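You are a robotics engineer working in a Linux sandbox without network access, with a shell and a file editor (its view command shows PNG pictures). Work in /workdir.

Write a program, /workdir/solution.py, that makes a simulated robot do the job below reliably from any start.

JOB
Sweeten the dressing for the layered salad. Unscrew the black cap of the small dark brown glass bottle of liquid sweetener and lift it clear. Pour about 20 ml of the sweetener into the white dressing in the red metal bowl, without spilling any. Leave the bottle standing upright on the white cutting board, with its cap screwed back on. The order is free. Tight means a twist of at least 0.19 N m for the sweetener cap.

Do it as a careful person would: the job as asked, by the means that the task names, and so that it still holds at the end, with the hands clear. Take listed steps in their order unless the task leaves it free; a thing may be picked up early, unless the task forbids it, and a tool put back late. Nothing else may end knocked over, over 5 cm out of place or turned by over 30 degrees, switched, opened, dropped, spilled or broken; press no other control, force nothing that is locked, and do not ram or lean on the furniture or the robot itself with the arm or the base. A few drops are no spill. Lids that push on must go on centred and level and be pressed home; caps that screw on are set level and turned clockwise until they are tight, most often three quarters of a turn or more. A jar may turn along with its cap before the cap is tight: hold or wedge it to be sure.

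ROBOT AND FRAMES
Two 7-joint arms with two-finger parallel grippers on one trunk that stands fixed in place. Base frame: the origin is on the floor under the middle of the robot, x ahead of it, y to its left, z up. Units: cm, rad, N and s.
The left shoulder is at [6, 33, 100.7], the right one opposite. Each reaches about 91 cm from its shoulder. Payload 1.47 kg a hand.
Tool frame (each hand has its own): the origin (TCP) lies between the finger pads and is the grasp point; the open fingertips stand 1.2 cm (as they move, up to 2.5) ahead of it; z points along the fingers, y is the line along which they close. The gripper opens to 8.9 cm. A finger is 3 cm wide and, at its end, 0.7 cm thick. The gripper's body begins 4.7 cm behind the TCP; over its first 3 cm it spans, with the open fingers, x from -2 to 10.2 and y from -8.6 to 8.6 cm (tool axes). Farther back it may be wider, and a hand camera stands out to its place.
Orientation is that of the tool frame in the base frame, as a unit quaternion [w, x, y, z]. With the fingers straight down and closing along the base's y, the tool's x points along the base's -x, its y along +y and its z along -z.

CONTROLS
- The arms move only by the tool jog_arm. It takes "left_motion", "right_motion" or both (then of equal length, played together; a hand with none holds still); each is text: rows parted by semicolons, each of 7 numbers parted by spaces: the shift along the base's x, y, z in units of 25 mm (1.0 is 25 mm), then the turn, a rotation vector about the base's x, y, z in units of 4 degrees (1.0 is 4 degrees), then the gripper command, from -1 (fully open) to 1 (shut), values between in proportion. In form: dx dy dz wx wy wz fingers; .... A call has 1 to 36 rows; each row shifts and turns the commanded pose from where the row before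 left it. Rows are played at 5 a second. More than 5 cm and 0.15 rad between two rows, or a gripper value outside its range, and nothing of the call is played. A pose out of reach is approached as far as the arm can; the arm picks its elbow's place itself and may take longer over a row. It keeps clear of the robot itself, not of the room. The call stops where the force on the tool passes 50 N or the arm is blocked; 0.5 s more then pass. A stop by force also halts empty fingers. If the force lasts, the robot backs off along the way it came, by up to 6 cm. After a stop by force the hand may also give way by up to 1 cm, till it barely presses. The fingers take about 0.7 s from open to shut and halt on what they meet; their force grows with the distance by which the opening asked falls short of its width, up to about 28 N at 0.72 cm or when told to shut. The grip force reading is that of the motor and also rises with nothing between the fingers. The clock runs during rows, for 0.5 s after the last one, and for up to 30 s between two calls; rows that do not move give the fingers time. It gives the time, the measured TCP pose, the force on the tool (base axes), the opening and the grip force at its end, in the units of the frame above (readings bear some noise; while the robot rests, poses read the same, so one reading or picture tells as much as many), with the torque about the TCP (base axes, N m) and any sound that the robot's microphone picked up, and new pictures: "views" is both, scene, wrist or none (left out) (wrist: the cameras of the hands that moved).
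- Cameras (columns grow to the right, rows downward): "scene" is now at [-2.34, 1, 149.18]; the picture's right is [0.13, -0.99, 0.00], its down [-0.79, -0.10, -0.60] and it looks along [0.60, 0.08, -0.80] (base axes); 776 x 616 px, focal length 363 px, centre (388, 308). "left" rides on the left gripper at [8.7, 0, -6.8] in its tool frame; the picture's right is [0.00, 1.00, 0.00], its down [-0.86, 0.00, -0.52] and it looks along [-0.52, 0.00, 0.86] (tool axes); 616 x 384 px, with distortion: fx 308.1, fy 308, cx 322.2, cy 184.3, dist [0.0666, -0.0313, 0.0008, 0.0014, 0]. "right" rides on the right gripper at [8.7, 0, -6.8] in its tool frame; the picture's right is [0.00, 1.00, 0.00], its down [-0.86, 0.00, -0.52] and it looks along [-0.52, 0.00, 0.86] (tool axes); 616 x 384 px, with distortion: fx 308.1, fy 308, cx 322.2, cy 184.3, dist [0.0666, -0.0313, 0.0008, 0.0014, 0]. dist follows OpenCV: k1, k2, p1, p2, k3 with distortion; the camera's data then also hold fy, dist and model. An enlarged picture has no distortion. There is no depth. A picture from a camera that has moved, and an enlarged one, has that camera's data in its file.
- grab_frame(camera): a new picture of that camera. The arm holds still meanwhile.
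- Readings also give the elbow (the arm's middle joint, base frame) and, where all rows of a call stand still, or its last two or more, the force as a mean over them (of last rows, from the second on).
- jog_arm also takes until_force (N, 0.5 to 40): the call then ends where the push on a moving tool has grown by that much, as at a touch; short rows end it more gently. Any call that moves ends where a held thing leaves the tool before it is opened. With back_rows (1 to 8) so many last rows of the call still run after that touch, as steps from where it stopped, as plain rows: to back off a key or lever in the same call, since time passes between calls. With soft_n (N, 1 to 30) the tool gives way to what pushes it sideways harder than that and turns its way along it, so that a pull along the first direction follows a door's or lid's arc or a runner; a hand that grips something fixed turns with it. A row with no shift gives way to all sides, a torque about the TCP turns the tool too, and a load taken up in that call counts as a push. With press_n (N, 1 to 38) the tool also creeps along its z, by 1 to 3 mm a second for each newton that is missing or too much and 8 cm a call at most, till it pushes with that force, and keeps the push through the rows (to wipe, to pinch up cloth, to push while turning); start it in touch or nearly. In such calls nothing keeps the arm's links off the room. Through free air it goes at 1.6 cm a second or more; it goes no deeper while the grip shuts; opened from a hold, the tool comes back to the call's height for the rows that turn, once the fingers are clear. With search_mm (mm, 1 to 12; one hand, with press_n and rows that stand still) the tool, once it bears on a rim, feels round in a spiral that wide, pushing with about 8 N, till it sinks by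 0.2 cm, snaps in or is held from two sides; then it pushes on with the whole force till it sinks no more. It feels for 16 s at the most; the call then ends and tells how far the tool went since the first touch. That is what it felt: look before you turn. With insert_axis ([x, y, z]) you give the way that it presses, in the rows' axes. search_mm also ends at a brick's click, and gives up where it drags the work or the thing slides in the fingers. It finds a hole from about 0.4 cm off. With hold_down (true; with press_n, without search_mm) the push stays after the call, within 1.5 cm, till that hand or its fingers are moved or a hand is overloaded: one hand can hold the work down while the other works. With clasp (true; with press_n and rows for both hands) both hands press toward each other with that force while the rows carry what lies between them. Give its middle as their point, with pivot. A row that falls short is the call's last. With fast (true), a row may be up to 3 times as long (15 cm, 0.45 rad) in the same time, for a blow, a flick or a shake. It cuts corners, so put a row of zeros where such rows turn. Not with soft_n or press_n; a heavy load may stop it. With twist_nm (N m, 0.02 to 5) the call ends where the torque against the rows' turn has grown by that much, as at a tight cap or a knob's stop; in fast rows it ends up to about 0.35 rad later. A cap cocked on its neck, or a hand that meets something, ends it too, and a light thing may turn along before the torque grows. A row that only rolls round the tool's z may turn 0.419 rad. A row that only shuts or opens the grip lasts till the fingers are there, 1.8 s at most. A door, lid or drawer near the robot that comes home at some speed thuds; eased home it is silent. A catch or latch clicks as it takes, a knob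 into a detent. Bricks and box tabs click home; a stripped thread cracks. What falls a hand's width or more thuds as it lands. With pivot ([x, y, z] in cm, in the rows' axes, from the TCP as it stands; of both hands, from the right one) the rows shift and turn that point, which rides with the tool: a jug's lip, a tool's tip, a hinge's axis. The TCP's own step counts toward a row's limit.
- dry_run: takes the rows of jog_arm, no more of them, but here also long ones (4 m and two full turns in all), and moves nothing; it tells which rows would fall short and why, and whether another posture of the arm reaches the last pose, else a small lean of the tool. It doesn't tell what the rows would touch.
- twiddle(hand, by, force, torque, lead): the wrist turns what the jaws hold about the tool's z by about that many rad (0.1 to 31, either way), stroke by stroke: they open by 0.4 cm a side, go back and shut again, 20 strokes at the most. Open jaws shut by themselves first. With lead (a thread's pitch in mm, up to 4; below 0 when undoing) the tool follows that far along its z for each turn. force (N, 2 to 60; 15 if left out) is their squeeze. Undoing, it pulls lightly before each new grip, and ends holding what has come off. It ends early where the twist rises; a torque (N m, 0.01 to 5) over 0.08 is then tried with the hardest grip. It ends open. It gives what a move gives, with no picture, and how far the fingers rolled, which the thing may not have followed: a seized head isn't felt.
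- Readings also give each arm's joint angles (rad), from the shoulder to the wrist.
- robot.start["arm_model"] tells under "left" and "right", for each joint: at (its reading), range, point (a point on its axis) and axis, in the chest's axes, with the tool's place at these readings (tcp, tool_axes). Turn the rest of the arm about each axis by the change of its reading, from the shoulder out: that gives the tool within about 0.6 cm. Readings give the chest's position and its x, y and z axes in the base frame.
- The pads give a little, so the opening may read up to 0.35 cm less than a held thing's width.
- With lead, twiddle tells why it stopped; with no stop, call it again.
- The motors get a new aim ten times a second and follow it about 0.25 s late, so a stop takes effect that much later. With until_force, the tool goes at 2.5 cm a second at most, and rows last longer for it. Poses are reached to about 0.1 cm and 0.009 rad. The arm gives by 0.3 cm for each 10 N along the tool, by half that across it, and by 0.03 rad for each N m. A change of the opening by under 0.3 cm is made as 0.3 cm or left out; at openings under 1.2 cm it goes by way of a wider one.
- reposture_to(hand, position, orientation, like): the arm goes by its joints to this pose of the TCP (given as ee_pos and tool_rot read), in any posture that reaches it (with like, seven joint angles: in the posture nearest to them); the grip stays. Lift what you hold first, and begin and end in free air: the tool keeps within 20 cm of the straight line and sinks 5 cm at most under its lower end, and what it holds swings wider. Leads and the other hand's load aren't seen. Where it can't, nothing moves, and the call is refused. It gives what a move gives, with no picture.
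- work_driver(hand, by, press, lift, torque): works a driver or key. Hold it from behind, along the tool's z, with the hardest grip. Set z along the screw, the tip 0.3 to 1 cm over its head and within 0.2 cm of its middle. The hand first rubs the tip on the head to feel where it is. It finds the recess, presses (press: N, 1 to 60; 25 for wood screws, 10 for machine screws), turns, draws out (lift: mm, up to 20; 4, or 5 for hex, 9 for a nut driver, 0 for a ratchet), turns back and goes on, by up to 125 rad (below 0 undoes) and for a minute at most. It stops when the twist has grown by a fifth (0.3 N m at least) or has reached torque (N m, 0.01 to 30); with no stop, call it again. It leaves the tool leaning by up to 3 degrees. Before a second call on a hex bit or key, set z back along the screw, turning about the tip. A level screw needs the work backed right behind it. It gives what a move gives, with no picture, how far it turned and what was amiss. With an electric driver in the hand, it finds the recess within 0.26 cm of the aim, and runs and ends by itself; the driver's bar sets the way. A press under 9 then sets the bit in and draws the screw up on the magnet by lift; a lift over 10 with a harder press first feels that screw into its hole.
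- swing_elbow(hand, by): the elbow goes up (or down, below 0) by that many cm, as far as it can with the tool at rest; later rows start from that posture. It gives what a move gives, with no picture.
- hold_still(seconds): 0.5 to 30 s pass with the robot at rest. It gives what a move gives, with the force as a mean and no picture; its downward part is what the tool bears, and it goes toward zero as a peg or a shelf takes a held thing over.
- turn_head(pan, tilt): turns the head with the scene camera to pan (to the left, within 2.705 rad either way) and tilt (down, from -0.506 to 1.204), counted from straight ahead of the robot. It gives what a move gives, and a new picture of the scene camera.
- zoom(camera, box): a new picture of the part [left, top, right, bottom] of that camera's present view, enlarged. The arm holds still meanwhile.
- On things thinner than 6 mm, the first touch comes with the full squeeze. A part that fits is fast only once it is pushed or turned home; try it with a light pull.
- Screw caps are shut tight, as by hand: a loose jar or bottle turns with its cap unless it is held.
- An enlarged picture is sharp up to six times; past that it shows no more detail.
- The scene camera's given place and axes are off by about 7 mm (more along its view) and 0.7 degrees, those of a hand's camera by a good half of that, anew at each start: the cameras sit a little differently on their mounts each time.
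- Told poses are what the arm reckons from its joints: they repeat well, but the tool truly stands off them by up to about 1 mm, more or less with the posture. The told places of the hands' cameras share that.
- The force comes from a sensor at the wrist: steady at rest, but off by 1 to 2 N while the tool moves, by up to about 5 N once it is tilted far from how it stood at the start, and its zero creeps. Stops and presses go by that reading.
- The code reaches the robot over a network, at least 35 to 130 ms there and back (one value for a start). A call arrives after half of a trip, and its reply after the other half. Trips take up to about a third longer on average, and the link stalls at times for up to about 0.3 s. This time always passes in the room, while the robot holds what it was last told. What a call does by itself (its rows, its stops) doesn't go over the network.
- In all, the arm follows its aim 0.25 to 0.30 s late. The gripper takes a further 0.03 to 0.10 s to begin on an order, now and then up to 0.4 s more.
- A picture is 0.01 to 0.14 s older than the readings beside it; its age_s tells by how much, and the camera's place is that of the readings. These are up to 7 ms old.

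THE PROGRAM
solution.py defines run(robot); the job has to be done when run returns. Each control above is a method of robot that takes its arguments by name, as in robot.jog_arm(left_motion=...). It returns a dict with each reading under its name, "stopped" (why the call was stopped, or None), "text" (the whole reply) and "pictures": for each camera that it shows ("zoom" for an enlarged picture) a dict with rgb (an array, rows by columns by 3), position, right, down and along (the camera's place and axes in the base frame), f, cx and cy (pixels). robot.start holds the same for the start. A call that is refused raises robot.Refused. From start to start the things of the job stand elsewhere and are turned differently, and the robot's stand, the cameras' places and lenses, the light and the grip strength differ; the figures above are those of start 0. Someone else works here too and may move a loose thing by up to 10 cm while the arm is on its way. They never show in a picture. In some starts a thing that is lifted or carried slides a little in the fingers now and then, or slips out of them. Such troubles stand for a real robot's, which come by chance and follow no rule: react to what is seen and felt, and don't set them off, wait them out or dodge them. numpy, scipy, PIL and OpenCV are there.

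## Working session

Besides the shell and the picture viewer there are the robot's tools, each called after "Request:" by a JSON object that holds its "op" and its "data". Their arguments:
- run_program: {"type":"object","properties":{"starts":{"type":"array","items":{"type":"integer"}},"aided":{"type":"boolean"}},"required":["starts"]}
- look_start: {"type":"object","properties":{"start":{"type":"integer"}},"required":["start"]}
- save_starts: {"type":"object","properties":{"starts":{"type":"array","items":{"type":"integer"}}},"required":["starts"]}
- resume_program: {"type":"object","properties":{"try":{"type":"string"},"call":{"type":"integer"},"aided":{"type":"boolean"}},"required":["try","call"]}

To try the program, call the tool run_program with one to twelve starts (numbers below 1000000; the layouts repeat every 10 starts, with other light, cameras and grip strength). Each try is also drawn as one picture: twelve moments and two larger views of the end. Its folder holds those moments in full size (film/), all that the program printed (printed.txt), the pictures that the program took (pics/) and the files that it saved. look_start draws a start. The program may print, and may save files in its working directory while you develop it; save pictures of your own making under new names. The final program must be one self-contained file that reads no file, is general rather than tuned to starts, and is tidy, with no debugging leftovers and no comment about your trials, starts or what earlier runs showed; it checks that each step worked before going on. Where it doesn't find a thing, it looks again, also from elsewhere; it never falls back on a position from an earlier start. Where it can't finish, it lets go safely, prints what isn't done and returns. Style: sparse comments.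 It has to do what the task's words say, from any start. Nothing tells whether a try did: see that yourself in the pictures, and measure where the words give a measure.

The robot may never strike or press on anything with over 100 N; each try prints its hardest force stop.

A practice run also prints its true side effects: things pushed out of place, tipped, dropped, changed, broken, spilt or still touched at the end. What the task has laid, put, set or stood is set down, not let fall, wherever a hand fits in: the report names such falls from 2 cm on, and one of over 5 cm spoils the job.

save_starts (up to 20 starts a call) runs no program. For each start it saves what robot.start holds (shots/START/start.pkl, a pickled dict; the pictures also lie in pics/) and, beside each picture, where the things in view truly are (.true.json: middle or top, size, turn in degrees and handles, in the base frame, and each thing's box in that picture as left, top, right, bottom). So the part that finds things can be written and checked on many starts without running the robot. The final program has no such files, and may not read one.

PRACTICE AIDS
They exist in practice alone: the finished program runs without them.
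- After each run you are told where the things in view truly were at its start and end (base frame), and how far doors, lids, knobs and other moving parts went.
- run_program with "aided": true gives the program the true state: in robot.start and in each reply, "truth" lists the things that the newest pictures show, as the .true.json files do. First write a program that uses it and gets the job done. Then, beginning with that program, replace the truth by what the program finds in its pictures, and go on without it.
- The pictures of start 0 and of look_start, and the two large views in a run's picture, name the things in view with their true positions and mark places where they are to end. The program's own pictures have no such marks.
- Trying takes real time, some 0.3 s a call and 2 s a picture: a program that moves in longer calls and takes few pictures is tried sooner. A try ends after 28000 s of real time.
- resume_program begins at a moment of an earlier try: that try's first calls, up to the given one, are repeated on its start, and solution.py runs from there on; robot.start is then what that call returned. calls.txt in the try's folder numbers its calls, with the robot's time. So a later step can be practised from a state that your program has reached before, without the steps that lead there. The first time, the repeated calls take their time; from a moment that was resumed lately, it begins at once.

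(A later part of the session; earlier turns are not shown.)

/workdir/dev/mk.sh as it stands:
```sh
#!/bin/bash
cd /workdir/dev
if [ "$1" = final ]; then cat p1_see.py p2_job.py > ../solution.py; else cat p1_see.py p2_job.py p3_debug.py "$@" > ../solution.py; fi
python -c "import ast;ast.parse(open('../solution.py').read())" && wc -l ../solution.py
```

```bash
cd /workdir/runs; for d in 024_start8 024_start4; do echo == $d; cat $d/printed.txt; grep -v -E "^(flows|bowl_score|close_look)" $d/log.txt | cut -c1-210; done
```

```text
== 024_start8
find_board         n=3 t=6 -> None [45.86 28.62 91.4 ] true [46.1, 28.4, 91.9]
survey             n=4 t=8 -> None bowl [ 45.41 -18.68  91.4 ] true [45.6, -19.1, 95.8]
find_bottle        n=5 t=9 -> [52.19  3.23 91.9 ] true [53.0, 3.0, 96.5]
reach_for_cap      n=11 t=21 -> False | l [ 52.83   3.47 102.58] w6.00 j7=-2.71 [53.0, 3.0, 99.1] y0 t0 | r [ 29.02 -41.97 120.99] w8.88 j7=-2.81 [53.0, 3.0, 96.5] y0 t0
find_bottle        n=15 t=31 -> [52.18  3.23 91.9 ] true [53.0, 3.0, 96.5]
reach_for_cap      n=22 t=41 -> True | l [ 52.99   3.42 102.72] w6.00 j7=-2.67 [53.0, 3.0, 99.1] y0 t0 | r [ 29.02 -41.98 120.99] w8.88 j7=-2.81 [53.0, 3.0, 96.5] y0 t0
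pick               n=24 t=45 -> None | l [ 52.97   3.42 105.7 ] w2.76 j7=-2.71 [53.2, 3.2, 102.1] y0 t2 | r [ 29.02 -41.97 120.99] w8.88 j7=-2.81 [53.1, 3.1, 99.5] y0 t2
pass_to_right      n=34 t=68 -> False | l [ 41.65   8.37 115.31] w2.76 j7=-2.65 [41.9, 8.1, 111.7] y0 t2 | r [ 37.96 -14.01 116.05] w8.84 j7=0.74 [41.8, 8.1, 109.1] y0 t2
pass_to_right      n=45 t=89 -> True | l [ 41.88   8.07 118.53] w4.48 j7=-0.04 [41.9, 8.1, 111.7] y0 t2 | r [ 41.69   7.85 107.47] w4.76 j7=-0.34 [41.8, 8.0, 109.0] y0 t2
   stop 49 take_collar jog_arm stopped in row 14 (left hand): the force on the tool changed by as muc  [41.92, 8.14, 116.83] [-0.5, 0.1, 0.6] [1.709, -0.164, -0.979, 1.552, -0.138, 1.682, -0.01]
take_collar        n=53 t=103 -> 115.43 | l [ 41.9    8.05 115.4 ] w2.76 j7=-0.01 [41.9, 8.1, 111.5] y0 t2 | r [ 41.71   7.83 107.26] w4.76 j7=-0.35 [41.9, 8.0, 108.8] y0 t2
   stop 54 unscrew twiddle it has come off its thread and is still held -5.952 [41.83, 8.02, 116.3] [-0.1, 0.2, -0.4] [1.009, -0.091, -0.38, 1.569, -0.017, 1.662, 2.697]
unscrew            n=58 t=144 -> None | l [ 41.9    8.1  125.29] w2.76 j7=-0.14 [41.9, 8.2, 121.3] y-178 t1 | r [ 41.69   7.84 107.32] w4.76 j7=-0.35 [41.8, 8.0, 108.9] y-1 t0
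held_bottle        n=59 t=144 -> [ 41.31   7.37 104.14  -0.05   0.04   0.  ] | l [ 41.9    8.1  125.29] w2.76 j7=-0.14 [41.9, 8.2, 121.3] y-178 t1 | r [ 41.69   7.84 107.32] w4.76 j7=-0.35 [41.8, 8.0, 108.9] y-
   look bowl 1 [ 45.32 -18.76]
   look bowl 2 [ 45.46 -18.86]
   look bowl 3 [ 45.2  -18.78]
   look bowl 4 None
   look bowl 5 [ 45.39 -18.69]
aim_at_bowl        n=70 t=168 -> None bowl [ 45.39 -18.69  91.4 ] true [45.6, -19.1, 95.8]
aim_at_bowl        n=130 t=199 -> None bowl [ 45.33 -18.76  91.4 ] true [45.6, -19.1, 95.8]
tilt_till_it_flows n=197 t=225 -> 84.91 | l [ 41.88   8.08 125.3 ] w2.76 j7=-0.13 [41.9, 8.2, 121.3] y-178 t1 | r [ 51.44 -23.64 109.56] w4.76 j7=-0.94 [50.3, -22.5, 109.7] y47 t85
   held at tilt 91.30
pour               n=205 t=248 -> None | l [ 41.89   8.08 125.29] w2.76 j7=-0.13 [41.9, 8.2, 121.3] y-178 t1 | r [ 41.61   7.82 107.43] w4.76 j7=-0.38 [41.7, 8.0, 109.0] y-2 t1
held_bottle        n=206 t=248 -> [ 41.43   7.46 104.12  -0.04   0.03   0.  ] | l [ 41.89   8.08 125.29] w2.76 j7=-0.13 [41.9, 8.2, 121.3] y-178 t1 | r [ 41.61   7.82 107.43] w4.76 j7=-0.38 [41.7, 8.0, 109.0] y
undo_slide         n=208 t=252 -> None | l [ 41.88   8.08 125.3 ] w2.76 j7=-0.13 [41.9, 8.2, 121.3] y-178 t1 | r [ 41.57   7.87 107.48] w4.76 j7=-0.37 [41.7, 8.0, 109.0] y-2 t0
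   stop 210 seat_cap jog_arm stopped in row 36 (left hand): the force on the tool changed by as muc  [41.97, 8.02, 116.9] [-0.2, -0.1, 0.3] [0.792, -0.084, -0.171, 1.55, -0.016, 1.67, -0.117]
   stop 211 seat_cap jog_arm stopped in row 3 (left hand): it sank and bears again, or is held from  [41.81, 7.73, 115.78] [-0.1, 0.5, 1.4] [0.789, -0.086, -0.159, 1.585, -0.019, 1.646, -0.11]
   stop 215 take_collar jog_arm stopped in row 15 (left hand): the force on the tool changed by as muc  [41.9, 7.99, 116.82] [-0.4, 0.0, 0.5] [0.777, -0.084, -0.159, 1.552, -0.01, 1.672, -0.12]
take_collar        n=219 t=282 -> 115.42 | l [ 41.82   7.95 115.47] w2.72 j7=-0.11 [41.9, 8.0, 111.5] y-178 t1 | r [ 41.66   7.86 107.03] w4.76 j7=-0.37 [41.8, 8.0, 108.6] y-2 t1
seat_cap           n=219 t=282 -> True | l [ 41.82   7.95 115.47] w2.72 j7=-0.11 [41.9, 8.0, 111.5] y-178 t1 | r [ 41.66   7.86 107.03] w4.76 j7=-0.37 [41.8, 8.0, 108.6] y-2 t1
   stop 220 tighten twiddle the twist at the wrist rose to the torque asked for 4.433 [41.76, 7.83, 115.15] [0.1, 0.3, -0.2] [0.639, -0.096, -0.028, 1.616, 0.005, 1.625, -0.784]
   stop 225 tighten twiddle the twist at the wrist rose to the torque asked for 0.017 [41.73, 7.9, 115.18] [0.1, 0.2, 0.0] [0.6, -0.101, 0.012, 1.62, 0.0, 1.623, -0.225]
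tighten            n=229 t=332 -> True | l [ 41.8    7.97 115.24] w2.72 j7=-0.13 [41.9, 8.0, 111.2] y-90 t1 | r [ 41.72   7.84 107.03] w4.72 j7=-0.37 [41.9, 8.0, 108.6] y-3 t1
   stop 230 unscrew twiddle it has come off its thread and is still held -5.952 [41.78, 7.86, 116.05] [-0.1, 0.1, -0.2] [0.375, -0.087, 0.223, 1.578, 0.016, 1.656, 2.67]
unscrew            n=234 t=372 -> None | l [ 41.92   8.11 125.48] w2.72 j7=-0.11 [41.9, 8.2, 121.5] y91 t0 | r [ 41.61   7.85 107.13] w4.72 j7=-0.37 [41.8, 8.0, 108.7] y-3 t1
held_bottle        n=235 t=372 -> [ 41.41   7.44 104.12  -0.04   0.03   0.  ] | l [ 41.92   8.11 125.48] w2.72 j7=-0.11 [41.9, 8.2, 121.5] y91 t0 | r [ 41.61   7.85 107.13] w4.72 j7=-0.37 [41.8, 8.0, 108.7] y-3
undo_slide         n=237 t=376 -> None | l [ 41.93   8.12 125.46] w2.72 j7=-0.10 [41.9, 8.2, 121.5] y91 t0 | r [ 41.74   7.94 107.48] w4.72 j7=-0.37 [41.9, 8.1, 109.0] y-3 t0
   stop 240 seat_cap jog_arm stopped in row 5 (left hand): the force on the tool changed by as much  [41.88, 8.01, 115.84] [-0.2, -0.1, 0.0] [0.267, -0.101, 0.314, 1.597, 0.031, 1.637, -0.152]
   stop 244 take_collar jog_arm stopped in row 14 (left hand): the force on the tool changed by as muc  [41.91, 8.09, 116.95] [-0.2, 0.1, 0.4] [0.267, -0.086, 0.312, 1.546, 0.031, 1.677, -0.152]
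take_collar        n=248 t=401 -> 115.55 | l [ 41.94   8.03 115.56] w2.72 j7=-0.15 [42.0, 8.1, 111.6] y91 t0 | r [ 41.77   7.91 107.17] w4.72 j7=-0.38 [42.0, 8.1, 108.7] y-3 t0
seat_cap           n=248 t=401 -> True | l [ 41.94   8.03 115.56] w2.72 j7=-0.15 [42.0, 8.1, 111.6] y91 t0 | r [ 41.77   7.91 107.17] w4.72 j7=-0.38 [42.0, 8.1, 108.7] y-3 t0
   stop 249 tighten twiddle the twist at the wrist rose to the torque asked for 4.695 [41.84, 8.03, 115.24] [0.0, 0.6, 0.0] [0.305, -0.108, 0.279, 1.623, 0.026, 1.618, -0.805]
   stop 254 tighten twiddle the twist at the wrist rose to the torque asked for 0.017 [41.85, 8.08, 115.23] [0.2, 0.3, 0.2] [0.279, -0.103, 0.3, 1.614, 0.035, 1.628, -0.262]
tighten            n=258 t=450 -> True | l [ 41.85   8.07 115.2 ] w2.76 j7=-0.15 [41.9, 8.1, 111.4] y-179 t0 | r [ 41.74   7.9  107.18] w4.72 j7=-0.38 [41.9, 8.1, 108.7] y-3 t0
   stop 259 pass_to_left jog_arm stopped in row 5 (left hand): the force on the tool changed by as much  [41.88, 8.1, 115.41] [-0.3, 0.6, -1.2] [0.274, -0.11, 0.305, 1.62, 0.031, 1.62, -0.152]
pass_to_left       n=263 t=458 -> None | l [ 41.9    8.06 115.14] w2.76 j7=-0.15 [41.9, 8.1, 111.3] y-179 t1 | r [ 37.98 -13.98 115.99] w8.88 j7=0.71 [41.9, 8.1, 108.7] y-3 t1
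   look cutting board 1 [45.89 28.33]
   look cutting board 2 [46.19 28.57]
   look cutting board 3 [45.77 28.62]
   look cutting board 4 [45.61 28.16]
   look cutting board 5 [45.86 28.67]
find_board         n=269 t=472 -> None [45.86 28.67 91.4 ] true [46.1, 28.4, 91.9]
find_board         n=272 t=478 -> None [45.43 28.84 91.4 ] true [46.1, 28.4, 91.9]
   stop 275 set_down jog_arm stopped in row 19 (left hand): the force on the tool changed by as muc  [45.44, 28.85, 103.98] [-0.2, 0.3, 0.5] [1.52, -0.756, -1.03, 2.075, -0.634, 1.529, -2.82]
set_down           n=278 t=491 -> None | l [ 28.98  42.08 120.95] w4.96 j7=-2.77 [45.4, 29.0, 100.1] y23 t0 | r [ 37.99 -13.97 115.99] w8.88 j7=0.71 [45.4, 29.0, 97.5] y-161 t0
find_board         n=279 t=492 -> None [45.24 28.8  91.4 ] true [46.1, 28.4, 91.9]
find_bottle        n=280 t=494 -> [45.59 29.35 91.9 ] true [45.4, 29.0, 97.5]
find_bottle        n=281 t=496 -> [45.59 29.35 91.9 ] true [45.4, 29.0, 97.5]
reach_for_cap      n=288 t=505 -> True | l [ 45.86  29.03 103.79] w5.96 j7=-2.91 [45.4, 29.0, 100.1] y23 t0 | r [ 37.98 -13.97 115.99] w8.88 j7=0.71 [45.4, 29.0, 97.5] y-161 t0
pick               n=290 t=509 -> None | l [ 45.82  29.02 106.82] w2.76 j7=-2.92 [45.6, 29.2, 103.2] y23 t2 | r [ 37.98 -13.97 115.99] w8.88 j7=0.71 [45.5, 29.1, 100.5] y-161 t2
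find_board         n=291 t=510 -> None [45.42 28.16 91.4 ] true [46.1, 28.4, 91.9]
find_board         n=294 t=514 -> None [45.2  28.76 91.4 ] true [46.1, 28.4, 91.9]
   stop 297 set_down jog_arm stopped in row 18 (left hand): the force on the tool changed by as muc  [45.18, 28.79, 103.82] [-0.3, 0.1, 0.3] [1.902, -1.26, -0.969, 2.023, -0.99, 1.932, -2.889]
set_down           n=300 t=527 -> None | l [ 28.95  41.99 121.02] w4.96 j7=-2.69 [44.8, 28.8, 100.1] y23 t0 | r [ 37.98 -13.94 115.99] w8.88 j7=0.71 [44.8, 28.8, 97.5] y-161 t0
find_board         n=301 t=528 -> None [45.59 28.28 91.4 ] true [46.1, 28.4, 91.9]
find_bottle        n=302 t=530 -> [44.98 29.16 91.9 ] true [44.8, 28.8, 97.5]
== 024_start4
find_board         n=3 t=7 -> None [50.96 27.72 91.4 ] true [51.1, 28.4, 91.9]
survey             n=4 t=8 -> None bowl [ 68.66 -11.87  91.4 ] true [68.2, -11.9, 95.8]
find_bottle        n=5 t=10 -> [57.65  2.86 91.9 ] true [58.0, 3.0, 96.5]
reach_for_cap      n=11 t=21 -> False | l [ 57.98   3.35 102.7 ] w6.01 j7=-2.77 [58.0, 3.0, 99.1] y0 t0 | r [ 28.95 -41.96 121.09] w8.89 j7=-2.88 [58.0, 3.0, 96.5] y0 t0
find_bottle        n=15 t=30 -> [57.65  2.86 91.9 ] true [58.0, 3.0, 96.5]
reach_for_cap      n=22 t=41 -> True | l [ 58.08   3.46 102.6 ] w6.01 j7=-2.75 [58.0, 3.0, 99.1] y0 t0 | r [ 28.95 -41.93 121.1 ] w8.89 j7=-2.88 [58.0, 3.0, 96.5] y0 t0
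pick               n=24 t=46 -> None | l [ 58.15   3.52 105.66] w2.77 j7=-2.78 [58.3, 3.3, 102.1] y0 t2 | r [ 28.95 -41.94 121.1 ] w8.89 j7=-2.88 [58.2, 3.3, 99.5] y0 t2
pass_to_right      n=34 t=70 -> False | l [ 41.54   8.16 115.21] w2.77 j7=-2.63 [41.7, 8.0, 111.7] y0 t2 | r [ 38.02 -14.03 116.13] w8.89 j7=0.70 [41.6, 7.9, 109.1] y0 t2
pass_to_right      n=45 t=91 -> True | l [ 41.88   7.9  118.7 ] w4.49 j7=-0.04 [41.9, 8.1, 111.8] y-1 t2 | r [ 41.72   7.83 107.47] w4.80 j7=-0.36 [41.9, 8.0, 109.1] y-1 t2
   stop 49 take_collar jog_arm stopped in row 14 (left hand): the force on the tool changed by as muc  [41.94, 8.03, 116.86] [0.3, -0.5, 0.4] [1.752, -0.171, -1.011, 1.548, -0.148, 1.682, -0.003]
take_collar        n=53 t=106 -> 115.46 | l [ 41.93   8.09 115.47] w2.77 j7=0.02 [41.9, 8.0, 111.6] y-1 t2 | r [ 41.72   7.78 107.28] w4.80 j7=-0.37 [41.9, 8.0, 109.0] y-1 t2
   stop 54 unscrew twiddle it has come off its thread and is still held -5.952 [41.89, 8.02, 116.46] [0.4, -0.4, -0.4] [1.019, -0.084, -0.387, 1.555, -0.024, 1.674, 2.688]
unscrew            n=58 t=147 -> None | l [ 41.95   8.03 125.35] w2.77 j7=-0.14 [41.9, 8.0, 121.4] y-179 t1 | r [ 41.71   7.81 107.35] w4.76 j7=-0.36 [41.9, 8.0, 109.0] y-2 t0
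held_bottle        n=59 t=147 -> [ 41.59   7.43 104.    -0.05   0.03   0.  ] | l [ 41.95   8.03 125.35] w2.77 j7=-0.14 [41.9, 8.0, 121.5] y-179 t1 | r [ 41.71   7.81 107.35] w4.76 j7=-0.36 [41.8, 7.9, 109.0] y-
   look bowl 1 [ 68.63 -12.  ]
   look bowl 2 [ 68.27 -12.05]
   look bowl 3 [ 68.93 -11.91]
   look bowl 4 None
   look bowl 5 [ 68.68 -11.93]
aim_at_bowl        n=70 t=174 -> None bowl [ 68.68 -11.93  91.4 ] true [68.2, -11.9, 95.8]
aim_at_bowl        n=130 t=204 -> None bowl [ 68.63 -11.97  91.4 ] true [68.2, -11.9, 95.8]
tilt_till_it_flows n=189 t=227 -> 83.68 | l [ 41.95   8.04 125.38] w2.77 j7=-0.14 [41.9, 8.1, 121.5] y-179 t1 | r [ 70.84 -19.52 109.58] w4.76 j7=-1.38 [70.5, -17.9, 109.8] y12 t84
   held at tilt 90.14
pour               n=197 t=251 -> None | l [ 41.94   8.06 125.38] w2.77 j7=-0.14 [41.9, 8.1, 121.5] y-179 t1 | r [ 41.67   7.83 107.54] w4.76 j7=-0.42 [41.8, 8.0, 109.2] y-2 t1
held_bottle        n=198 t=251 -> [ 41.62   7.43 104.    -0.05   0.03   0.  ] | l [ 41.94   8.06 125.38] w2.77 j7=-0.14 [41.9, 8.1, 121.5] y-179 t1 | r [ 41.67   7.83 107.54] w4.76 j7=-0.42 [41.8, 8.0, 109.2] y
undo_slide         n=200 t=255 -> None | l [ 41.95   8.04 125.38] w2.77 j7=-0.14 [41.9, 8.1, 121.5] y-179 t1 | r [ 41.68   7.89 107.41] w4.76 j7=-0.44 [41.8, 8.0, 109.1] y-2 t1
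   stop 202 seat_cap jog_arm stopped in row 36 (left hand): the force on the tool changed by as muc  [41.95, 8.07, 116.7] [-0.3, -0.2, 0.1] [0.798, -0.086, -0.18, 1.557, -0.01, 1.669, -0.117]
   stop 203 seat_cap jog_arm stopped in row 3 (left hand): it sank and bears again, or is held from  [41.75, 7.78, 115.61] [0.4, 0.9, 1.2] [0.798, -0.094, -0.161, 1.599, -0.03, 1.639, -0.099]
   stop 207 take_collar jog_arm stopped in row 16 (left hand): the force on the tool changed by as muc  [41.95, 8.08, 116.81] [-0.1, -0.3, 2.3] [0.78, -0.086, -0.164, 1.555, -0.009, 1.667, -0.117]
take_collar        n=211 t=286 -> 115.41 | l [ 41.89   7.97 115.45] w2.77 j7=-0.12 [41.9, 8.0, 111.6] y-179 t0 | r [ 41.78   7.83 106.95] w4.72 j7=-0.44 [41.9, 8.0, 108.6] y-3 t0
seat_cap           n=211 t=286 -> True | l [ 41.89   7.97 115.45] w2.77 j7=-0.12 [41.9, 8.0, 111.6] y-179 t0 | r [ 41.78   7.83 106.95] w4.72 j7=-0.44 [41.9, 8.0, 108.6] y-3 t0
   stop 212 tighten twiddle the twist at the wrist rose to the torque asked for 4.416 [41.82, 7.95, 115.15] [-0.2, 0.0, -0.2] [0.632, -0.094, -0.021, 1.613, 0.002, 1.63, -0.766]
   stop 217 tighten twiddle the twist at the wrist rose to the torque asked for 0.017 [41.86, 7.93, 115.14] [0.3, 0.0, 0.2] [0.593, -0.098, 0.016, 1.62, 0.0, 1.621, -0.211]
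tighten            n=221 t=335 -> True | l [ 41.94   7.99 115.13] w2.73 j7=-0.13 [41.9, 8.0, 111.2] y-91 t0 | r [ 41.73   7.83 106.93] w4.72 j7=-0.44 [41.9, 8.0, 108.6] y-3 t0
   stop 222 unscrew twiddle it has come off its thread and is still held -5.952 [41.81, 8.06, 116.07] [0.3, 0.0, -0.1] [0.356, -0.099, 0.237, 1.59, 0.014, 1.644, 2.663]
unscrew            n=226 t=375 -> None | l [ 41.85   8.03 125.58] w2.73 j7=-0.11 [41.8, 8.1, 121.7] y90 t1 | r [ 41.72   7.81 107.02] w4.72 j7=-0.44 [41.9, 8.0, 108.7] y-3 t0
held_bottle        n=227 t=375 -> [ 41.68   7.49 104.    -0.04   0.02   0.  ] | l [ 41.85   8.03 125.58] w2.73 j7=-0.11 [41.8, 8.1, 121.7] y90 t1 | r [ 41.72   7.81 107.02] w4.72 j7=-0.44 [41.9, 8.0, 108.7] y-3
undo_slide         n=229 t=378 -> None | l [ 41.85   8.02 125.56] w2.73 j7=-0.10 [41.8, 8.1, 121.6] y91 t1 | r [ 41.76   7.86 107.47] w4.72 j7=-0.42 [41.9, 8.0, 109.2] y-3 t1
   stop 232 seat_cap jog_arm stopped in row 3 (left hand): the force on the tool changed by as much  [42.01, 8.03, 116.91] [-0.3, -0.5, 1.8] [0.257, -0.082, 0.326, 1.545, 0.024, 1.676, -0.152]
   stop 233 seat_cap jog_arm stopped in row 3 (left hand): it sank and bears again, or is held from  [41.88, 7.78, 115.77] [0.6, -0.4, 1.1] [0.26, -0.098, 0.33, 1.595, 0.024, 1.635, -0.143]
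   stop 237 take_collar jog_arm stopped in row 15 (left hand): the force on the tool changed by as muc  [42.0, 8.07, 116.89] [0.0, -0.3, 1.1] [0.257, -0.084, 0.325, 1.545, 0.026, 1.677, -0.148]
take_collar        n=241 t=411 -> 115.49 | l [ 41.85   8.06 115.52] w2.73 j7=-0.15 [42.0, 7.9, 111.7] y91 t1 | r [ 41.82   7.84 107.06] w4.72 j7=-0.43 [42.0, 8.0, 108.7] y-3 t1
seat_cap           n=241 t=411 -> True | l [ 41.85   8.06 115.52] w2.73 j7=-0.15 [42.0, 7.9, 111.7] y91 t1 | r [ 41.82   7.84 107.06] w4.72 j7=-0.43 [42.0, 8.0, 108.7] y-3 t1
   stop 242 tighten twiddle the twist at the wrist rose to the torque asked for 4.677 [41.89, 7.92, 115.26] [0.1, 0.1, -0.6] [0.307, -0.082, 0.283, 1.592, 0.023, 1.649, -0.771]
   stop 247 tighten twiddle the twist at the wrist rose to the torque asked for 0.017 [41.81, 7.99, 115.31] [0.2, 0.0, -0.3] [0.286, -0.105, 0.297, 1.616, 0.03, 1.627, -0.251]
tighten            n=251 t=459 -> True | l [ 41.89   7.96 115.32] w2.77 j7=-0.15 [42.0, 7.9, 111.4] y-179 t1 | r [ 41.81   7.81 107.05] w4.72 j7=-0.43 [42.0, 7.9, 108.7] y-3 t1
   stop 252 pass_to_left jog_arm stopped in row 5 (left hand): the force on the tool changed by as much  [41.94, 8.02, 115.49] [-0.4, -0.5, -2.1] [0.283, -0.098, 0.302, 1.604, 0.026, 1.634, -0.148]
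pass_to_left       n=256 t=468 -> None | l [ 41.9    8.   115.28] w2.77 j7=-0.15 [42.0, 7.9, 111.3] y-179 t1 | r [ 37.96 -13.95 115.98] w8.89 j7=0.73 [42.0, 8.0, 108.7] y-3 t1
   look cutting board 1 [51.06 27.81]
   look cutting board 2 [50.66 28.46]
   look cutting board 3 [51.34 28.62]
   look cutting board 4 None
   look cutting board 5 [50.79 28.43]
find_board         n=262 t=482 -> None [50.79 28.43 91.4 ] true [51.1, 28.4, 91.9]
find_board         n=265 t=488 -> None [50.42 27.92 91.4 ] true [51.1, 28.4, 91.9]
   stop 268 set_down jog_arm stopped in row 17 (left hand): the force on the tool changed by as muc  [50.42, 27.93, 104.08] [0.4, -0.5, -0.1] [1.78, -0.759, -1.222, 1.897, -0.705, 1.562, -2.805]
set_down           n=271 t=501 -> None | l [ 28.93  41.99 121.01] w4.95 j7=-2.77 [50.4, 27.9, 100.1] y23 t0 | r [ 37.97 -13.97 115.96] w8.89 j7=0.73 [50.4, 27.9, 97.5] y-161 t0
find_board         n=272 t=502 -> None [50.92 27.65 91.4 ] true [51.1, 28.4, 91.9]
find_bottle        n=273 t=504 -> [50.73 27.96 91.9 ] true [50.4, 27.9, 97.5]
find_bottle        n=274 t=506 -> [50.74 27.96 91.9 ] true [50.4, 27.9, 97.5]
reach_for_cap      n=281 t=515 -> True | l [ 50.82  27.91 103.79] w5.97 j7=-2.93 [50.4, 27.9, 100.1] y23 t0 | r [ 37.97 -13.96 115.97] w8.89 j7=0.73 [50.4, 27.9, 97.5] y-161 t0
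pick               n=283 t=519 -> None | l [ 50.79  27.9  106.74] w2.77 j7=-2.95 [50.5, 28.1, 103.1] y23 t1 | r [ 37.97 -13.96 115.97] w8.89 j7=0.73 [50.5, 28.0, 100.4] y-161 t1
find_board         n=284 t=520 -> None [50.53 27.93 91.4 ] true [51.1, 28.4, 91.9]
find_board         n=287 t=524 -> None [50.79 27.67 91.4 ] true [51.1, 28.4, 91.9]
   stop 290 set_down jog_arm stopped in row 19 (left hand): the force on the tool changed by as muc  [50.85, 27.68, 103.83] [0.0, -0.3, 0.2] [2.068, -1.253, -1.049, 1.84, -1.096, 1.95, -2.929]
set_down           n=293 t=537 -> None | l [ 28.93  41.99 120.94] w4.95 j7=-2.65 [50.5, 27.7, 100.1] y23 t0 | r [ 37.96 -13.96 115.97] w8.89 j7=0.73 [50.5, 27.7, 97.5] y-161 t0
find_board         n=294 t=538 -> None [50.96 27.7  91.4 ] true [51.1, 28.4, 91.9]
find_bottle        n=295 t=540 -> [50.78 27.77 91.9 ] true [50.5, 27.7, 97.5]
```

View /workdir/runs/024_start4/film.png

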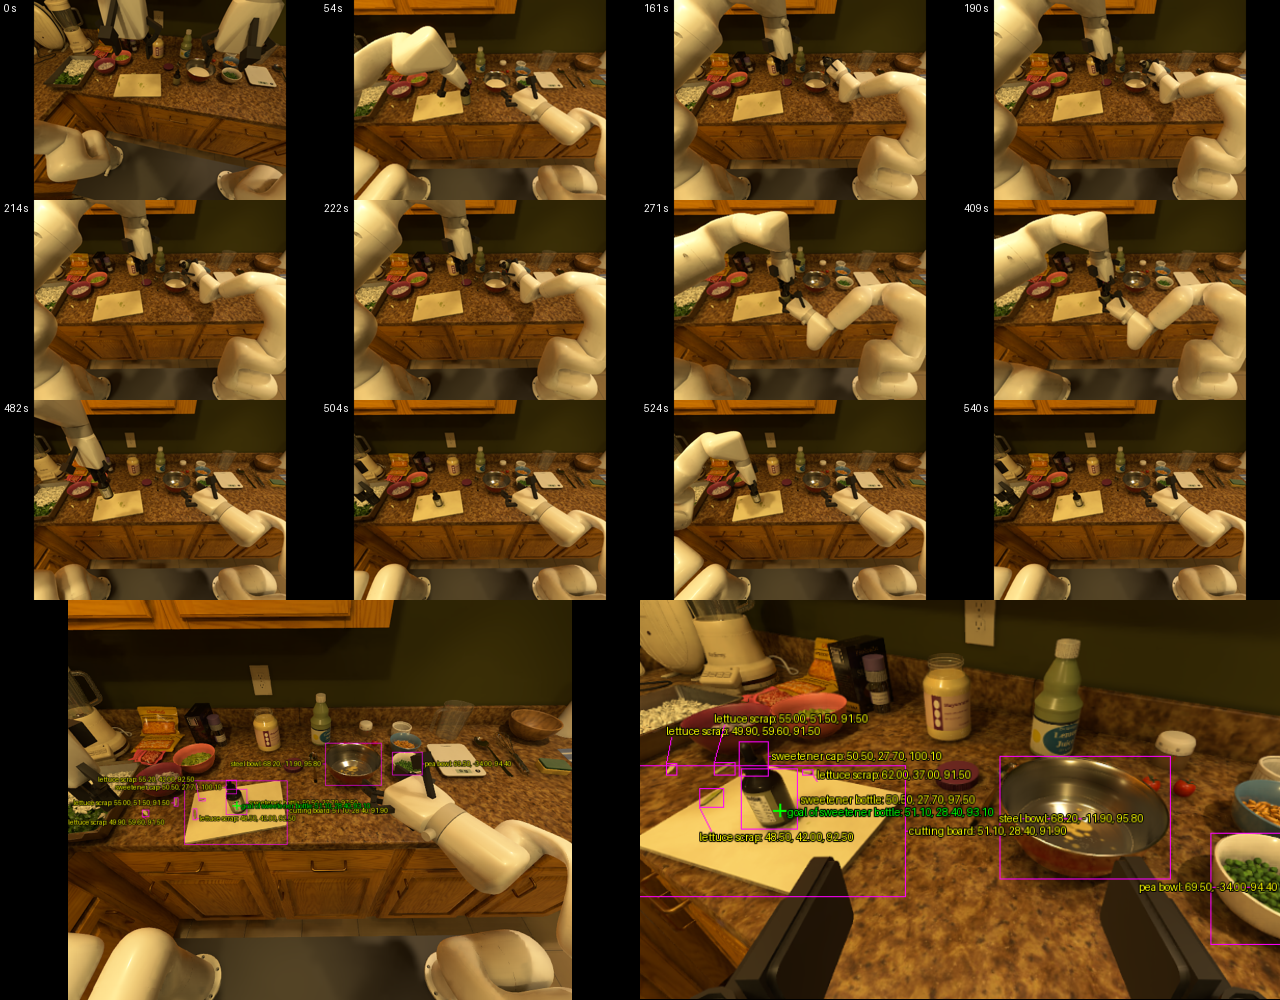

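```bash
cd /workdir/dev; ./mk.sh final; awk 'length>110 {print FILENAME": "FNR": "length}' ../solution.py; python -m pyflakes ../solution.py 2>&1 | head; grep -n -i -E "truth|open\(|pickle|log\(" ../solution.py
```

```text
699 ../solution.py
../solution.py: 129: 113
../solution.py: 139: 111
../solution.py: 300: 113
../solution.py: 447: 114
../solution.py: 466: 111
python3.13: No module named pyflakes
105:        self.red, self.green, self.blue = (np.log(c + 0.15 * c.mean() + 1) for c in cv2.split(rgb))
471:    def open(self):
```

Request:
{"op": "run_program", "data": {"starts": [30,31,32,33,34,35,36,37,38,39]}}

```text
start 30: the program ran to its end; ended at 304 s after 209 calls; force stops 0; side effects: none; picture: runs/025_start30/film.png
truly, at the start (base frame, cm): sweetener bottle middle [53.0, -2.0, 96.5], turned 0.0 degrees; steel bowl middle [64.7, -19.8, 95.8], turned 10.0 degrees; cutting board middle [46.1, 23.4, 91.9], turned 12.0 degrees; sweetener cap middle [53.0, -2.0, 99.1], turned 0.0 degrees
truly, at the end (base frame, cm): sweetener bottle middle [47.3, 22.4, 97.5], turned -3.0 degrees; steel bowl middle [64.7, -19.8, 95.8], turned 10.0 degrees; cutting board middle [46.1, 23.4, 91.9], turned 12.0 degrees; lettuce scrap middle [43.5, 37.0, 92.5], turned 25.0 degrees; sweetener cap middle [47.3, 22.4, 100.1], turned -92.0 degrees; lettuce scrap middle [44.9, 54.6, 91.5], turned 50.0 degrees; lettuce scrap middle [50.2, 37.0, 92.5], turned 110.0 degrees; lettuce scrap middle [50.0, 46.5, 91.5], turned 20.0 degrees; onion bowl middle [56.9, 52.7, 94.7], turned 0.0 degrees; lettuce scrap middle [57.0, 32.0, 91.5], turned 100.0 degrees; pea bowl middle [64.5, -39.0, 94.4], turned 0.0 degrees; lettuce scrap middle [57.7, 30.3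, 91.5], turned 30.0 degrees; spoon middle [68.5, -2.5, 92.3], turned 4.0 degrees; measure drawer middle [53.0, -7.5, 75.4], slid to 0.0 (shut 0.0, open 38.0); jar lid middle [69.5, 6.0, 92.2], turned 0.0 degrees
truly, parts that move: measure drawer slides from 0 (shut) to 380 (open) mm: 0 at the start, 0 to 0 on the way, 0 at the end; timer dial turns from 0 (shut) to 355 (open) degrees: 0 at the start, 0 to 0 on the way, 0 at the end; kitchen scale tare button slides from 0 (shut) to 2 (open) mm: -0 at the start, -0 to -0 on the way, -0 at the end; cutlery drawer slides from 0 (shut) to 380 (open) mm: 0 at the start, 0 to 0 on the way, 0 at the end; salt spout turns from 0 (shut) to 55 (open) degrees: 0 at the start, 0 to 0 on the way, 0 at the end

start 31: the program ran to its end; ended at 146 s after 83 calls; force stops 0; side effects: none; picture: runs/025_start31/film.png
truly, at the start (base frame, cm): sweetener bottle middle [53.0, 3.0, 96.5], turned 0.0 degrees; steel bowl middle [66.2, -13.0, 95.8], turned 7.0 degrees; cutting board middle [46.1, 28.4, 91.9], turned 12.0 degrees; sweetener cap middle [53.0, 3.0, 99.1], turned 0.0 degrees; lettuce scrap middle [43.5, 42.0, 92.5], turned 25.0 degrees; pea bowl middle [64.5, -34.0, 94.4], turned 0.0 degrees; lettuce scrap middle [50.2, 42.0, 92.5], turned 110.0 degrees; lettuce scrap middle [57.7, 35.3, 91.5], turned 30.0 degrees
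truly, at the end (base frame, cm): sweetener bottle middle [45.6, 28.2, 97.5], turned 0.0 degrees; steel bowl middle [66.2, -13.0, 95.8], turned 7.0 degrees; cutting board middle [46.1, 28.4, 91.9], turned 12.0 degrees; sweetener cap middle [45.6, 28.2, 100.1], turned 0.0 degrees; lettuce scrap middle [43.5, 42.0, 92.5], turned 25.0 degrees; lettuce scrap middle [50.2, 42.0, 92.5], turned 110.0 degrees; lettuce scrap middle [50.0, 51.5, 91.5], turned 20.0 degrees; lettuce scrap middle [44.9, 59.6, 91.5], turned 50.0 degrees; onion bowl middle [56.9, 57.7, 94.7], turned 0.0 degrees
truly, parts that move: measure drawer slides from 0 (shut) to 380 (open) mm: 0 at the start, 0 to 0 on the way, 0 at the end; cutlery drawer slides from 0 (shut) to 380 (open) mm: 0 at the start, 0 to 0 on the way, 0 at the end; grinder head turns from 0 (shut) to 360 (open) degrees: -0 at the start, -0 to -0 on the way, -0 at the end; salt spout turns from 0 (shut) to 55 (open) degrees: 0 at the start, 0 to 0 on the way, 0 at the end
Not done: unscrewing the cap, as the bottle could not be picked up
Not done: pouring the sweetener, as there is no open bottle in the hand

start 32: the program ran to its end; ended at 296 s after 210 calls; force stops 0; side effects: none; picture: runs/025_start32/film.png
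truly, at the start (base frame, cm): sweetener bottle middle [53.0, -2.0, 96.5], turned 0.0 degrees; steel bowl middle [50.8, -17.3, 95.8], turned 180.0 degrees; cutting board middle [46.1, 23.4, 91.9], turned 12.0 degrees; sweetener cap middle [53.0, -2.0, 99.1], turned 0.0 degrees; lettuce scrap middle [43.5, 37.0, 92.5], turned 25.0 degrees; lettuce scrap middle [50.2, 37.0, 92.5], turned 110.0 degrees; lettuce scrap middle [57.7, 30.3, 91.5], turned 30.0 degrees; lettuce scrap middle [57.0, 32.0, 91.5], turned 100.0 degrees
truly, at the end (base frame, cm): sweetener bottle middle [44.7, 23.5, 97.5], turned -3.0 degrees; steel bowl middle [50.8, -17.3, 95.8], turned 180.0 degrees; cutting board middle [46.1, 23.4, 91.9], turned 12.0 degrees; sweetener cap middle [44.7, 23.5, 100.1], turned -84.0 degrees; lettuce scrap middle [43.5, 37.0, 92.5], turned 25.0 degrees; lettuce scrap middle [44.9, 54.6, 91.5], turned 50.0 degrees; lettuce scrap middle [50.2, 37.0, 92.5], turned 110.0 degrees; lettuce scrap middle [50.0, 46.5, 91.5], turned 20.0 degrees; onion bowl middle [56.9, 52.7, 94.7], turned 0.0 degrees; lettuce scrap middle [57.0, 32.0, 91.5], turned 100.0 degrees; pea bowl middle [64.5, -39.0, 94.4], turned 0.0 degrees; lettuce scrap middle [57.7, 30.3, 91.5], turned 30.0 degrees; spoon middle [68.5, -2.5, 92.3], turned 4.0 degrees; measure drawer middle [53.0, -7.5, 75.4], slid to 0.0 (shut 0.0, open 38.0); jar lid middle [69.5, 6.0, 92.2], turned 0.0 degrees
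truly, parts that move: measure drawer slides from 0 (shut) to 380 (open) mm: 0 at the start, 0 to 0 on the way, 0 at the end; timer dial turns from 0 (shut) to 355 (open) degrees: 0 at the start, 0 to 0 on the way, 0 at the end; cutlery drawer slides from 0 (shut) to 380 (open) mm: 0 at the start, 0 to 0 on the way, 0 at the end; salt spout turns from 0 (shut) to 55 (open) degrees: 0 at the start, 0 to 0 on the way, 0 at the end

start 33: the program ran to its end; ended at 284 s after 209 calls; force stops 0; side effects: none; picture: runs/025_start33/film.png
truly, at the start (base frame, cm): sweetener bottle middle [48.0, 3.0, 96.5], turned 0.0 degrees; steel bowl middle [54.1, -12.2, 95.8], turned 91.0 degrees; cutting board middle [41.1, 28.4, 91.9], turned 12.0 degrees; sweetener cap middle [48.0, 3.0, 99.1], turned 0.0 degrees; lettuce scrap middle [38.5, 42.0, 92.5], turned 25.0 degrees; lettuce scrap middle [52.7, 35.3, 91.5], turned 30.0 degrees; lettuce scrap middle [52.0, 37.0, 91.5], turned 100.0 degrees; lettuce scrap middle [45.2, 42.0, 92.5], turned 110.0 degrees; jar lid middle [64.5, 11.0, 92.2], turned 0.0 degrees; pea bowl middle [59.5, -34.0, 94.4], turned 0.0 degrees; spoon middle [63.5, 2.5, 92.3], turned 4.0 degrees
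truly, at the end (base frame, cm): sweetener bottle middle [41.3, 27.6, 97.5], turned -2.0 degrees; steel bowl middle [54.1, -12.2, 95.8], turned 91.0 degrees; cutting board middle [41.1, 28.4, 91.9], turned 12.0 degrees; sweetener cap middle [41.3, 27.6, 100.1], turned -90.0 degrees; lettuce scrap middle [38.5, 42.0, 92.5], turned 25.0 degrees; lettuce scrap middle [45.2, 42.0, 92.5], turned 110.0 degrees; lettuce scrap middle [45.0, 51.5, 91.5], turned 20.0 degrees; lettuce scrap middle [39.9, 59.6, 91.5], turned 50.0 degrees; pea bowl middle [59.5, -34.0, 94.4], turned 0.0 degrees; lettuce scrap middle [52.0, 37.0, 91.5], turned 100.0 degrees; lettuce scrap middle [52.7, 35.3, 91.5], turned 30.0 degrees; onion bowl middle [51.9, 57.7, 94.7], turned 0.0 degrees; spoon middle [63.5, 2.5, 92.3], turned 4.0 degrees; jar lid middle [64.5, 11.0, 92.2], turned 0.0 degrees; measure drawer middle [48.0, -2.5, 75.4], slid to 0.0 (shut 0.0, open 38.0)
truly, parts that move: kitchen scale tare button slides from 0 (shut) to 2 (open) mm: -0 at the start, -0 to -0 on the way, -0 at the end; measure drawer slides from 0 (shut) to 380 (open) mm: 0 at the start, 0 to 0 on the way, 0 at the end; timer dial turns from 0 (shut) to 355 (open) degrees: 0 at the start, 0 to 0 on the way, 0 at the end; cutlery drawer slides from 0 (shut) to 380 (open) mm: 0 at the start, 0 to 0 on the way, 0 at the end

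start 34: the program ran to its end; ended at 286 s after 201 calls; force stops 0; side effects: none; picture: runs/025_start34/film.png
truly, at the start (base frame, cm): sweetener bottle middle [58.0, 3.0, 96.5], turned 0.0 degrees; steel bowl middle [68.2, -11.9, 95.8], turned 90.0 degrees; cutting board middle [51.1, 28.4, 91.9], turned 12.0 degrees; sweetener cap middle [58.0, 3.0, 99.1], turned 0.0 degrees
truly, at the end (base frame, cm): sweetener bottle middle [51.6, 27.6, 97.5], turned -3.0 degrees; steel bowl middle [68.2, -11.9, 95.8], turned 90.0 degrees; cutting board middle [51.1, 28.4, 91.9], turned 12.0 degrees; sweetener cap middle [51.6, 27.6, 100.1], turned -89.0 degrees; lettuce scrap middle [48.5, 42.0, 92.5], turned 25.0 degrees; lettuce scrap middle [49.9, 59.6, 91.5], turned 50.0 degrees; lettuce scrap middle [55.0, 51.5, 91.5], turned 20.0 degrees; pea bowl middle [69.5, -34.0, 94.4], turned 0.0 degrees; lettuce scrap middle [62.0, 37.0, 91.5], turned 100.0 degrees
truly, parts that move: measure drawer slides from 0 (shut) to 380 (open) mm: 0 at the start, 0 to 0 on the way, 0 at the end; timer dial turns from 0 (shut) to 355 (open) degrees: 0 at the start, 0 to 0 on the way, 0 at the end; cutlery drawer slides from 0 (shut) to 380 (open) mm: 0 at the start, 0 to 0 on the way, 0 at the end; salt spout turns from 0 (shut) to 55 (open) degrees: 0 at the start, 0 to 0 on the way, 0 at the end

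start 35: the program ran to its end; ended at 283 s after 225 calls; force stops 0; side effects: none; picture: runs/025_start35/film.png
truly, at the start (base frame, cm): sweetener bottle middle [58.0, -2.0, 96.5], turned 0.0 degrees; steel bowl middle [68.7, -19.5, 95.8], turned -167.0 degrees; cutting board middle [51.1, 23.4, 91.9], turned 12.0 degrees; sweetener cap middle [58.0, -2.0, 99.1], turned 0.0 degrees; lettuce scrap middle [48.5, 37.0, 92.5], turned 25.0 degrees; lettuce scrap middle [55.2, 37.0, 92.5], turned 110.0 degrees; lettuce scrap middle [62.7, 30.3, 91.5], turned 30.0 degrees; lettuce scrap middle [62.0, 32.0, 91.5], turned 100.0 degrees
truly, at the end (base frame, cm): sweetener bottle middle [50.7, 23.4, 97.5], turned -3.0 degrees; steel bowl middle [68.7, -19.5, 95.8], turned -167.0 degrees; cutting board middle [51.1, 23.4, 91.9], turned 12.0 degrees; sweetener cap middle [50.7, 23.4, 100.1], turned -90.0 degrees; lettuce scrap middle [48.5, 37.0, 92.5], turned 25.0 degrees; lettuce scrap middle [49.9, 54.6, 91.5], turned 50.0 degrees; lettuce scrap middle [55.0, 46.5, 91.5], turned 20.0 degrees; onion bowl middle [61.9, 52.7, 94.7], turned 0.0 degrees
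truly, parts that move: measure drawer slides from 0 (shut) to 380 (open) mm: 0 at the start, 0 to 0 on the way, 0 at the end; timer dial turns from 0 (shut) to 355 (open) degrees: 0 at the start, 0 to 0 on the way, 0 at the end; kitchen scale tare button slides from 0 (shut) to 2 (open) mm: -0 at the start, -0 to -0 on the way, -0 at the end; cutlery drawer slides from 0 (shut) to 380 (open) mm: 0 at the start, 0 to 0 on the way, 0 at the end; salt spout turns from 0 (shut) to 55 (open) degrees: 0 at the start, 0 to 0 on the way, 0 at the end; grinder head turns from 0 (shut) to 360 (open) degrees: -0 at the start, -0 to -0 on the way, -0 at the end

start 36: the program ran to its end; ended at 279 s after 199 calls; force stops 0; side effects: none; picture: runs/025_start36/film.png
truly, at the start (base frame, cm): sweetener bottle middle [53.0, -2.0, 96.5], turned 0.0 degrees; steel bowl middle [61.0, -17.4, 95.8], turned -2.0 degrees; cutting board middle [46.1, 23.4, 91.9], turned 12.0 degrees; sweetener cap middle [53.0, -2.0, 99.1], turned 0.0 degrees; lettuce scrap middle [43.5, 37.0, 92.5], turned 25.0 degrees; lettuce scrap middle [50.2, 37.0, 92.5], turned 110.0 degrees; lettuce scrap middle [57.7, 30.3, 91.5], turned 30.0 degrees; lettuce scrap middle [57.0, 32.0, 91.5], turned 100.0 degrees
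truly, at the end (base frame, cm): sweetener bottle middle [44.7, 24.0, 97.5], turned -4.0 degrees; steel bowl middle [61.0, -17.4, 95.8], turned -2.0 degrees; cutting board middle [46.1, 23.4, 91.9], turned 12.0 degrees; sweetener cap middle [44.7, 24.0, 100.1], turned -87.0 degrees; lettuce scrap middle [43.5, 37.0, 92.5], turned 25.0 degrees; lettuce scrap middle [44.9, 54.6, 91.5], turned 50.0 degrees; lettuce scrap middle [50.0, 46.5, 91.5], turned 20.0 degrees; onion bowl middle [56.9, 52.7, 94.7], turned 0.0 degrees; lettuce scrap middle [57.0, 32.0, 91.5], turned 100.0 degrees; pea bowl middle [64.5, -39.0, 94.4], turned 0.0 degrees; lettuce scrap middle [57.7, 30.3, 91.5], turned 30.0 degrees; spoon middle [68.5, -2.5, 92.3], turned 4.0 degrees; measure drawer middle [53.0, -7.5, 75.4], slid to 0.0 (shut 0.0, open 38.0); jar lid middle [69.5, 6.0, 92.2], turned 0.0 degrees
truly, parts that move: measure drawer slides from 0 (shut) to 380 (open) mm: 0 at the start, 0 to 0 on the way, 0 at the end; timer dial turns from 0 (shut) to 355 (open) degrees: 0 at the start, 0 to 0 on the way, 0 at the end; cutlery drawer slides from 0 (shut) to 380 (open) mm: 0 at the start, 0 to 0 on the way, 0 at the end; salt spout turns from 0 (shut) to 55 (open) degrees: 0 at the start, 0 to 0 on the way, 0 at the end

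start 37: the program ran to its end; ended at 284 s after 201 calls; force stops 0; side effects: none; picture: runs/025_start37/film.png
truly, at the start (base frame, cm): sweetener bottle middle [48.0, -2.0, 96.5], turned 0.0 degrees; steel bowl middle [50.7, -17.3, 95.8], turned 89.0 degrees; cutting board middle [41.1, 23.4, 91.9], turned 12.0 degrees; sweetener cap middle [48.0, -2.0, 99.1], turned 0.0 degrees; spoon middle [63.5, -2.5, 92.3], turned 4.0 degrees; pea bowl middle [59.5, -39.0, 94.4], turned 0.0 degrees; jar lid middle [64.5, 6.0, 92.2], turned 0.0 degrees
truly, at the end (base frame, cm): sweetener bottle middle [40.3, 23.8, 97.5], turned -2.0 degrees; steel bowl middle [50.7, -17.3, 95.8], turned 89.0 degrees; cutting board middle [41.1, 23.4, 91.9], turned 12.0 degrees; sweetener cap middle [40.3, 23.8, 100.1], turned -89.0 degrees; lettuce scrap middle [38.5, 37.0, 92.5], turned 25.0 degrees; lettuce scrap middle [45.2, 37.0, 92.5], turned 110.0 degrees; lettuce scrap middle [45.0, 46.5, 91.5], turned 20.0 degrees; lettuce scrap middle [39.9, 54.6, 91.5], turned 50.0 degrees; onion bowl middle [51.9, 52.7, 94.7], turned 0.0 degrees; lettuce scrap middle [52.0, 32.0, 91.5], turned 100.0 degrees; spoon middle [63.5, -2.5, 92.3], turned 4.0 degrees; lettuce scrap middle [52.7, 30.3, 91.5], turned 30.0 degrees; pea bowl middle [59.5, -39.0, 94.4], turned 0.0 degrees; jar lid middle [64.5, 6.0, 92.2], turned 0.0 degrees; measure drawer middle [48.0, -7.5, 75.4], slid to 0.0 (shut 0.0, open 38.0); celery bowl middle [64.7, 44.7, 94.7], turned 0.0 degrees
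truly, parts that move: measure drawer slides from 0 (shut) to 380 (open) mm: 0 at the start, 0 to 0 on the way, 0 at the end; timer dial turns from 0 (shut) to 355 (open) degrees: 0 at the start, 0 to 0 on the way, 0 at the end; cutlery drawer slides from 0 (shut) to 380 (open) mm: 0 at the start, 0 to 0 on the way, 0 at the end; salt spout turns from 0 (shut) to 55 (open) degrees: 0 at the start, 0 to 0 on the way, 0 at the end

start 38: the program ran to its end; ended at 272 s after 185 calls; force stops 0; side effects: none; picture: runs/025_start38/film.png
truly, at the start (base frame, cm): sweetener bottle middle [53.0, 3.0, 96.5], turned 0.0 degrees; steel bowl middle [45.6, -19.1, 95.8], turned -92.0 degrees; cutting board middle [46.1, 28.4, 91.9], turned 12.0 degrees; sweetener cap middle [53.0, 3.0, 99.1], turned 0.0 degrees; lettuce scrap middle [43.5, 42.0, 92.5], turned 25.0 degrees; lettuce scrap middle [50.2, 42.0, 92.5], turned 110.0 degrees; lettuce scrap middle [57.7, 35.3, 91.5], turned 30.0 degrees; lettuce scrap middle [57.0, 37.0, 91.5], turned 100.0 degrees
truly, at the end (base frame, cm): sweetener bottle middle [45.8, 30.5, 97.5], turned -3.0 degrees; steel bowl middle [45.6, -19.1, 95.8], turned -92.0 degrees; cutting board middle [46.1, 28.4, 91.9], turned 12.0 degrees; sweetener cap middle [45.8, 30.5, 100.1], turned -88.0 degrees; lettuce scrap middle [43.5, 42.0, 92.5], turned 25.0 degrees; lettuce scrap middle [50.0, 51.5, 91.5], turned 20.0 degrees; lettuce scrap middle [44.9, 59.6, 91.5], turned 50.0 degrees; pea bowl middle [64.5, -34.0, 94.4], turned 0.0 degrees; lettuce scrap middle [57.0, 37.0, 91.5], turned 100.0 degrees; onion bowl middle [56.9, 57.7, 94.7], turned 0.0 degrees; lettuce scrap middle [57.7, 35.3, 91.5],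 turned 30.0 degrees; spoon middle [68.5, 2.5, 92.3], turned 4.0 degrees; measure drawer middle [53.0, -2.5, 75.4], slid to 0.0 (shut 0.0, open 38.0)
truly, parts that move: measure drawer slides from 0 (shut) to 380 (open) mm: 0 at the start, 0 to 0 on the way, 0 at the end; kitchen scale tare button slides from 0 (shut) to 2 (open) mm: -0 at the start, -0 to -0 on the way, -0 at the end; cutlery drawer slides from 0 (shut) to 380 (open) mm: 0 at the start, 0 to 0 on the way, 0 at the end; salt spout turns from 0 (shut) to 55 (open) degrees: 0 at the start, 0 to 0 on the way, 0 at the end

start 39: the program ran to its end; ended at 276 s after 205 calls; force stops 0; side effects: none; picture: runs/025_start39/film.png
truly, at the start (base frame, cm): sweetener bottle middle [53.0, -2.0, 96.5], turned 0.0 degrees; steel bowl middle [57.0, -21.1, 95.8], turned 90.0 degrees; cutting board middle [46.1, 23.4, 91.9], turned 12.0 degrees; sweetener cap middle [53.0, -2.0, 99.1], turned 0.0 degrees; lettuce scrap middle [43.5, 37.0, 92.5], turned 25.0 degrees; lettuce scrap middle [50.2, 37.0, 92.5], turned 110.0 degrees; lettuce scrap middle [57.7, 30.3, 91.5], turned 30.0 degrees; lettuce scrap middle [57.0, 32.0, 91.5], turned 100.0 degrees
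truly, at the end (base frame, cm): sweetener bottle middle [45.0, 23.3, 97.5], turned -3.0 degrees; steel bowl middle [57.0, -21.1, 95.8], turned 90.0 degrees; cutting board middle [46.1, 23.4, 91.9], turned 12.0 degrees; sweetener cap middle [45.0, 23.3, 100.1], turned -90.0 degrees; lettuce scrap middle [43.5, 37.0, 92.5], turned 25.0 degrees; lettuce scrap middle [44.9, 54.6, 91.5], turned 50.0 degrees; lettuce scrap middle [50.0, 46.5, 91.5], turned 20.0 degrees; onion bowl middle [56.9, 52.7, 94.7], turned 0.0 degrees; lettuce scrap middle [57.0, 32.0, 91.5], turned 100.0 degrees; lettuce scrap middle [57.7, 30.3, 91.5], turned 30.0 degrees; pea bowl middle [64.5, -39.0, 94.4], turned 0.0 degrees; spoon middle [68.5, -2.5, 92.3], turned 4.0 degrees; measure drawer middle [53.0, -7.5, 75.4], slid to 0.0 (shut 0.0, open 38.0); jar lid middle [69.5, 6.0, 92.2], turned 0.0 degrees
truly, parts that move: measure drawer slides from 0 (shut) to 380 (open) mm: 0 at the start, 0 to 0 on the way, 0 at the end; timer dial turns from 0 (shut) to 355 (open) degrees: 0 at the start, 0 to 0 on the way, 0 at the end; cutlery drawer slides from 0 (shut) to 380 (open) mm: 0 at the start, 0 to 0 on the way, 0 at the end; salt spout turns from 0 (shut) to 55 (open) degrees: 0 at the start, 0 to 0 on the way, 0 at the end
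```

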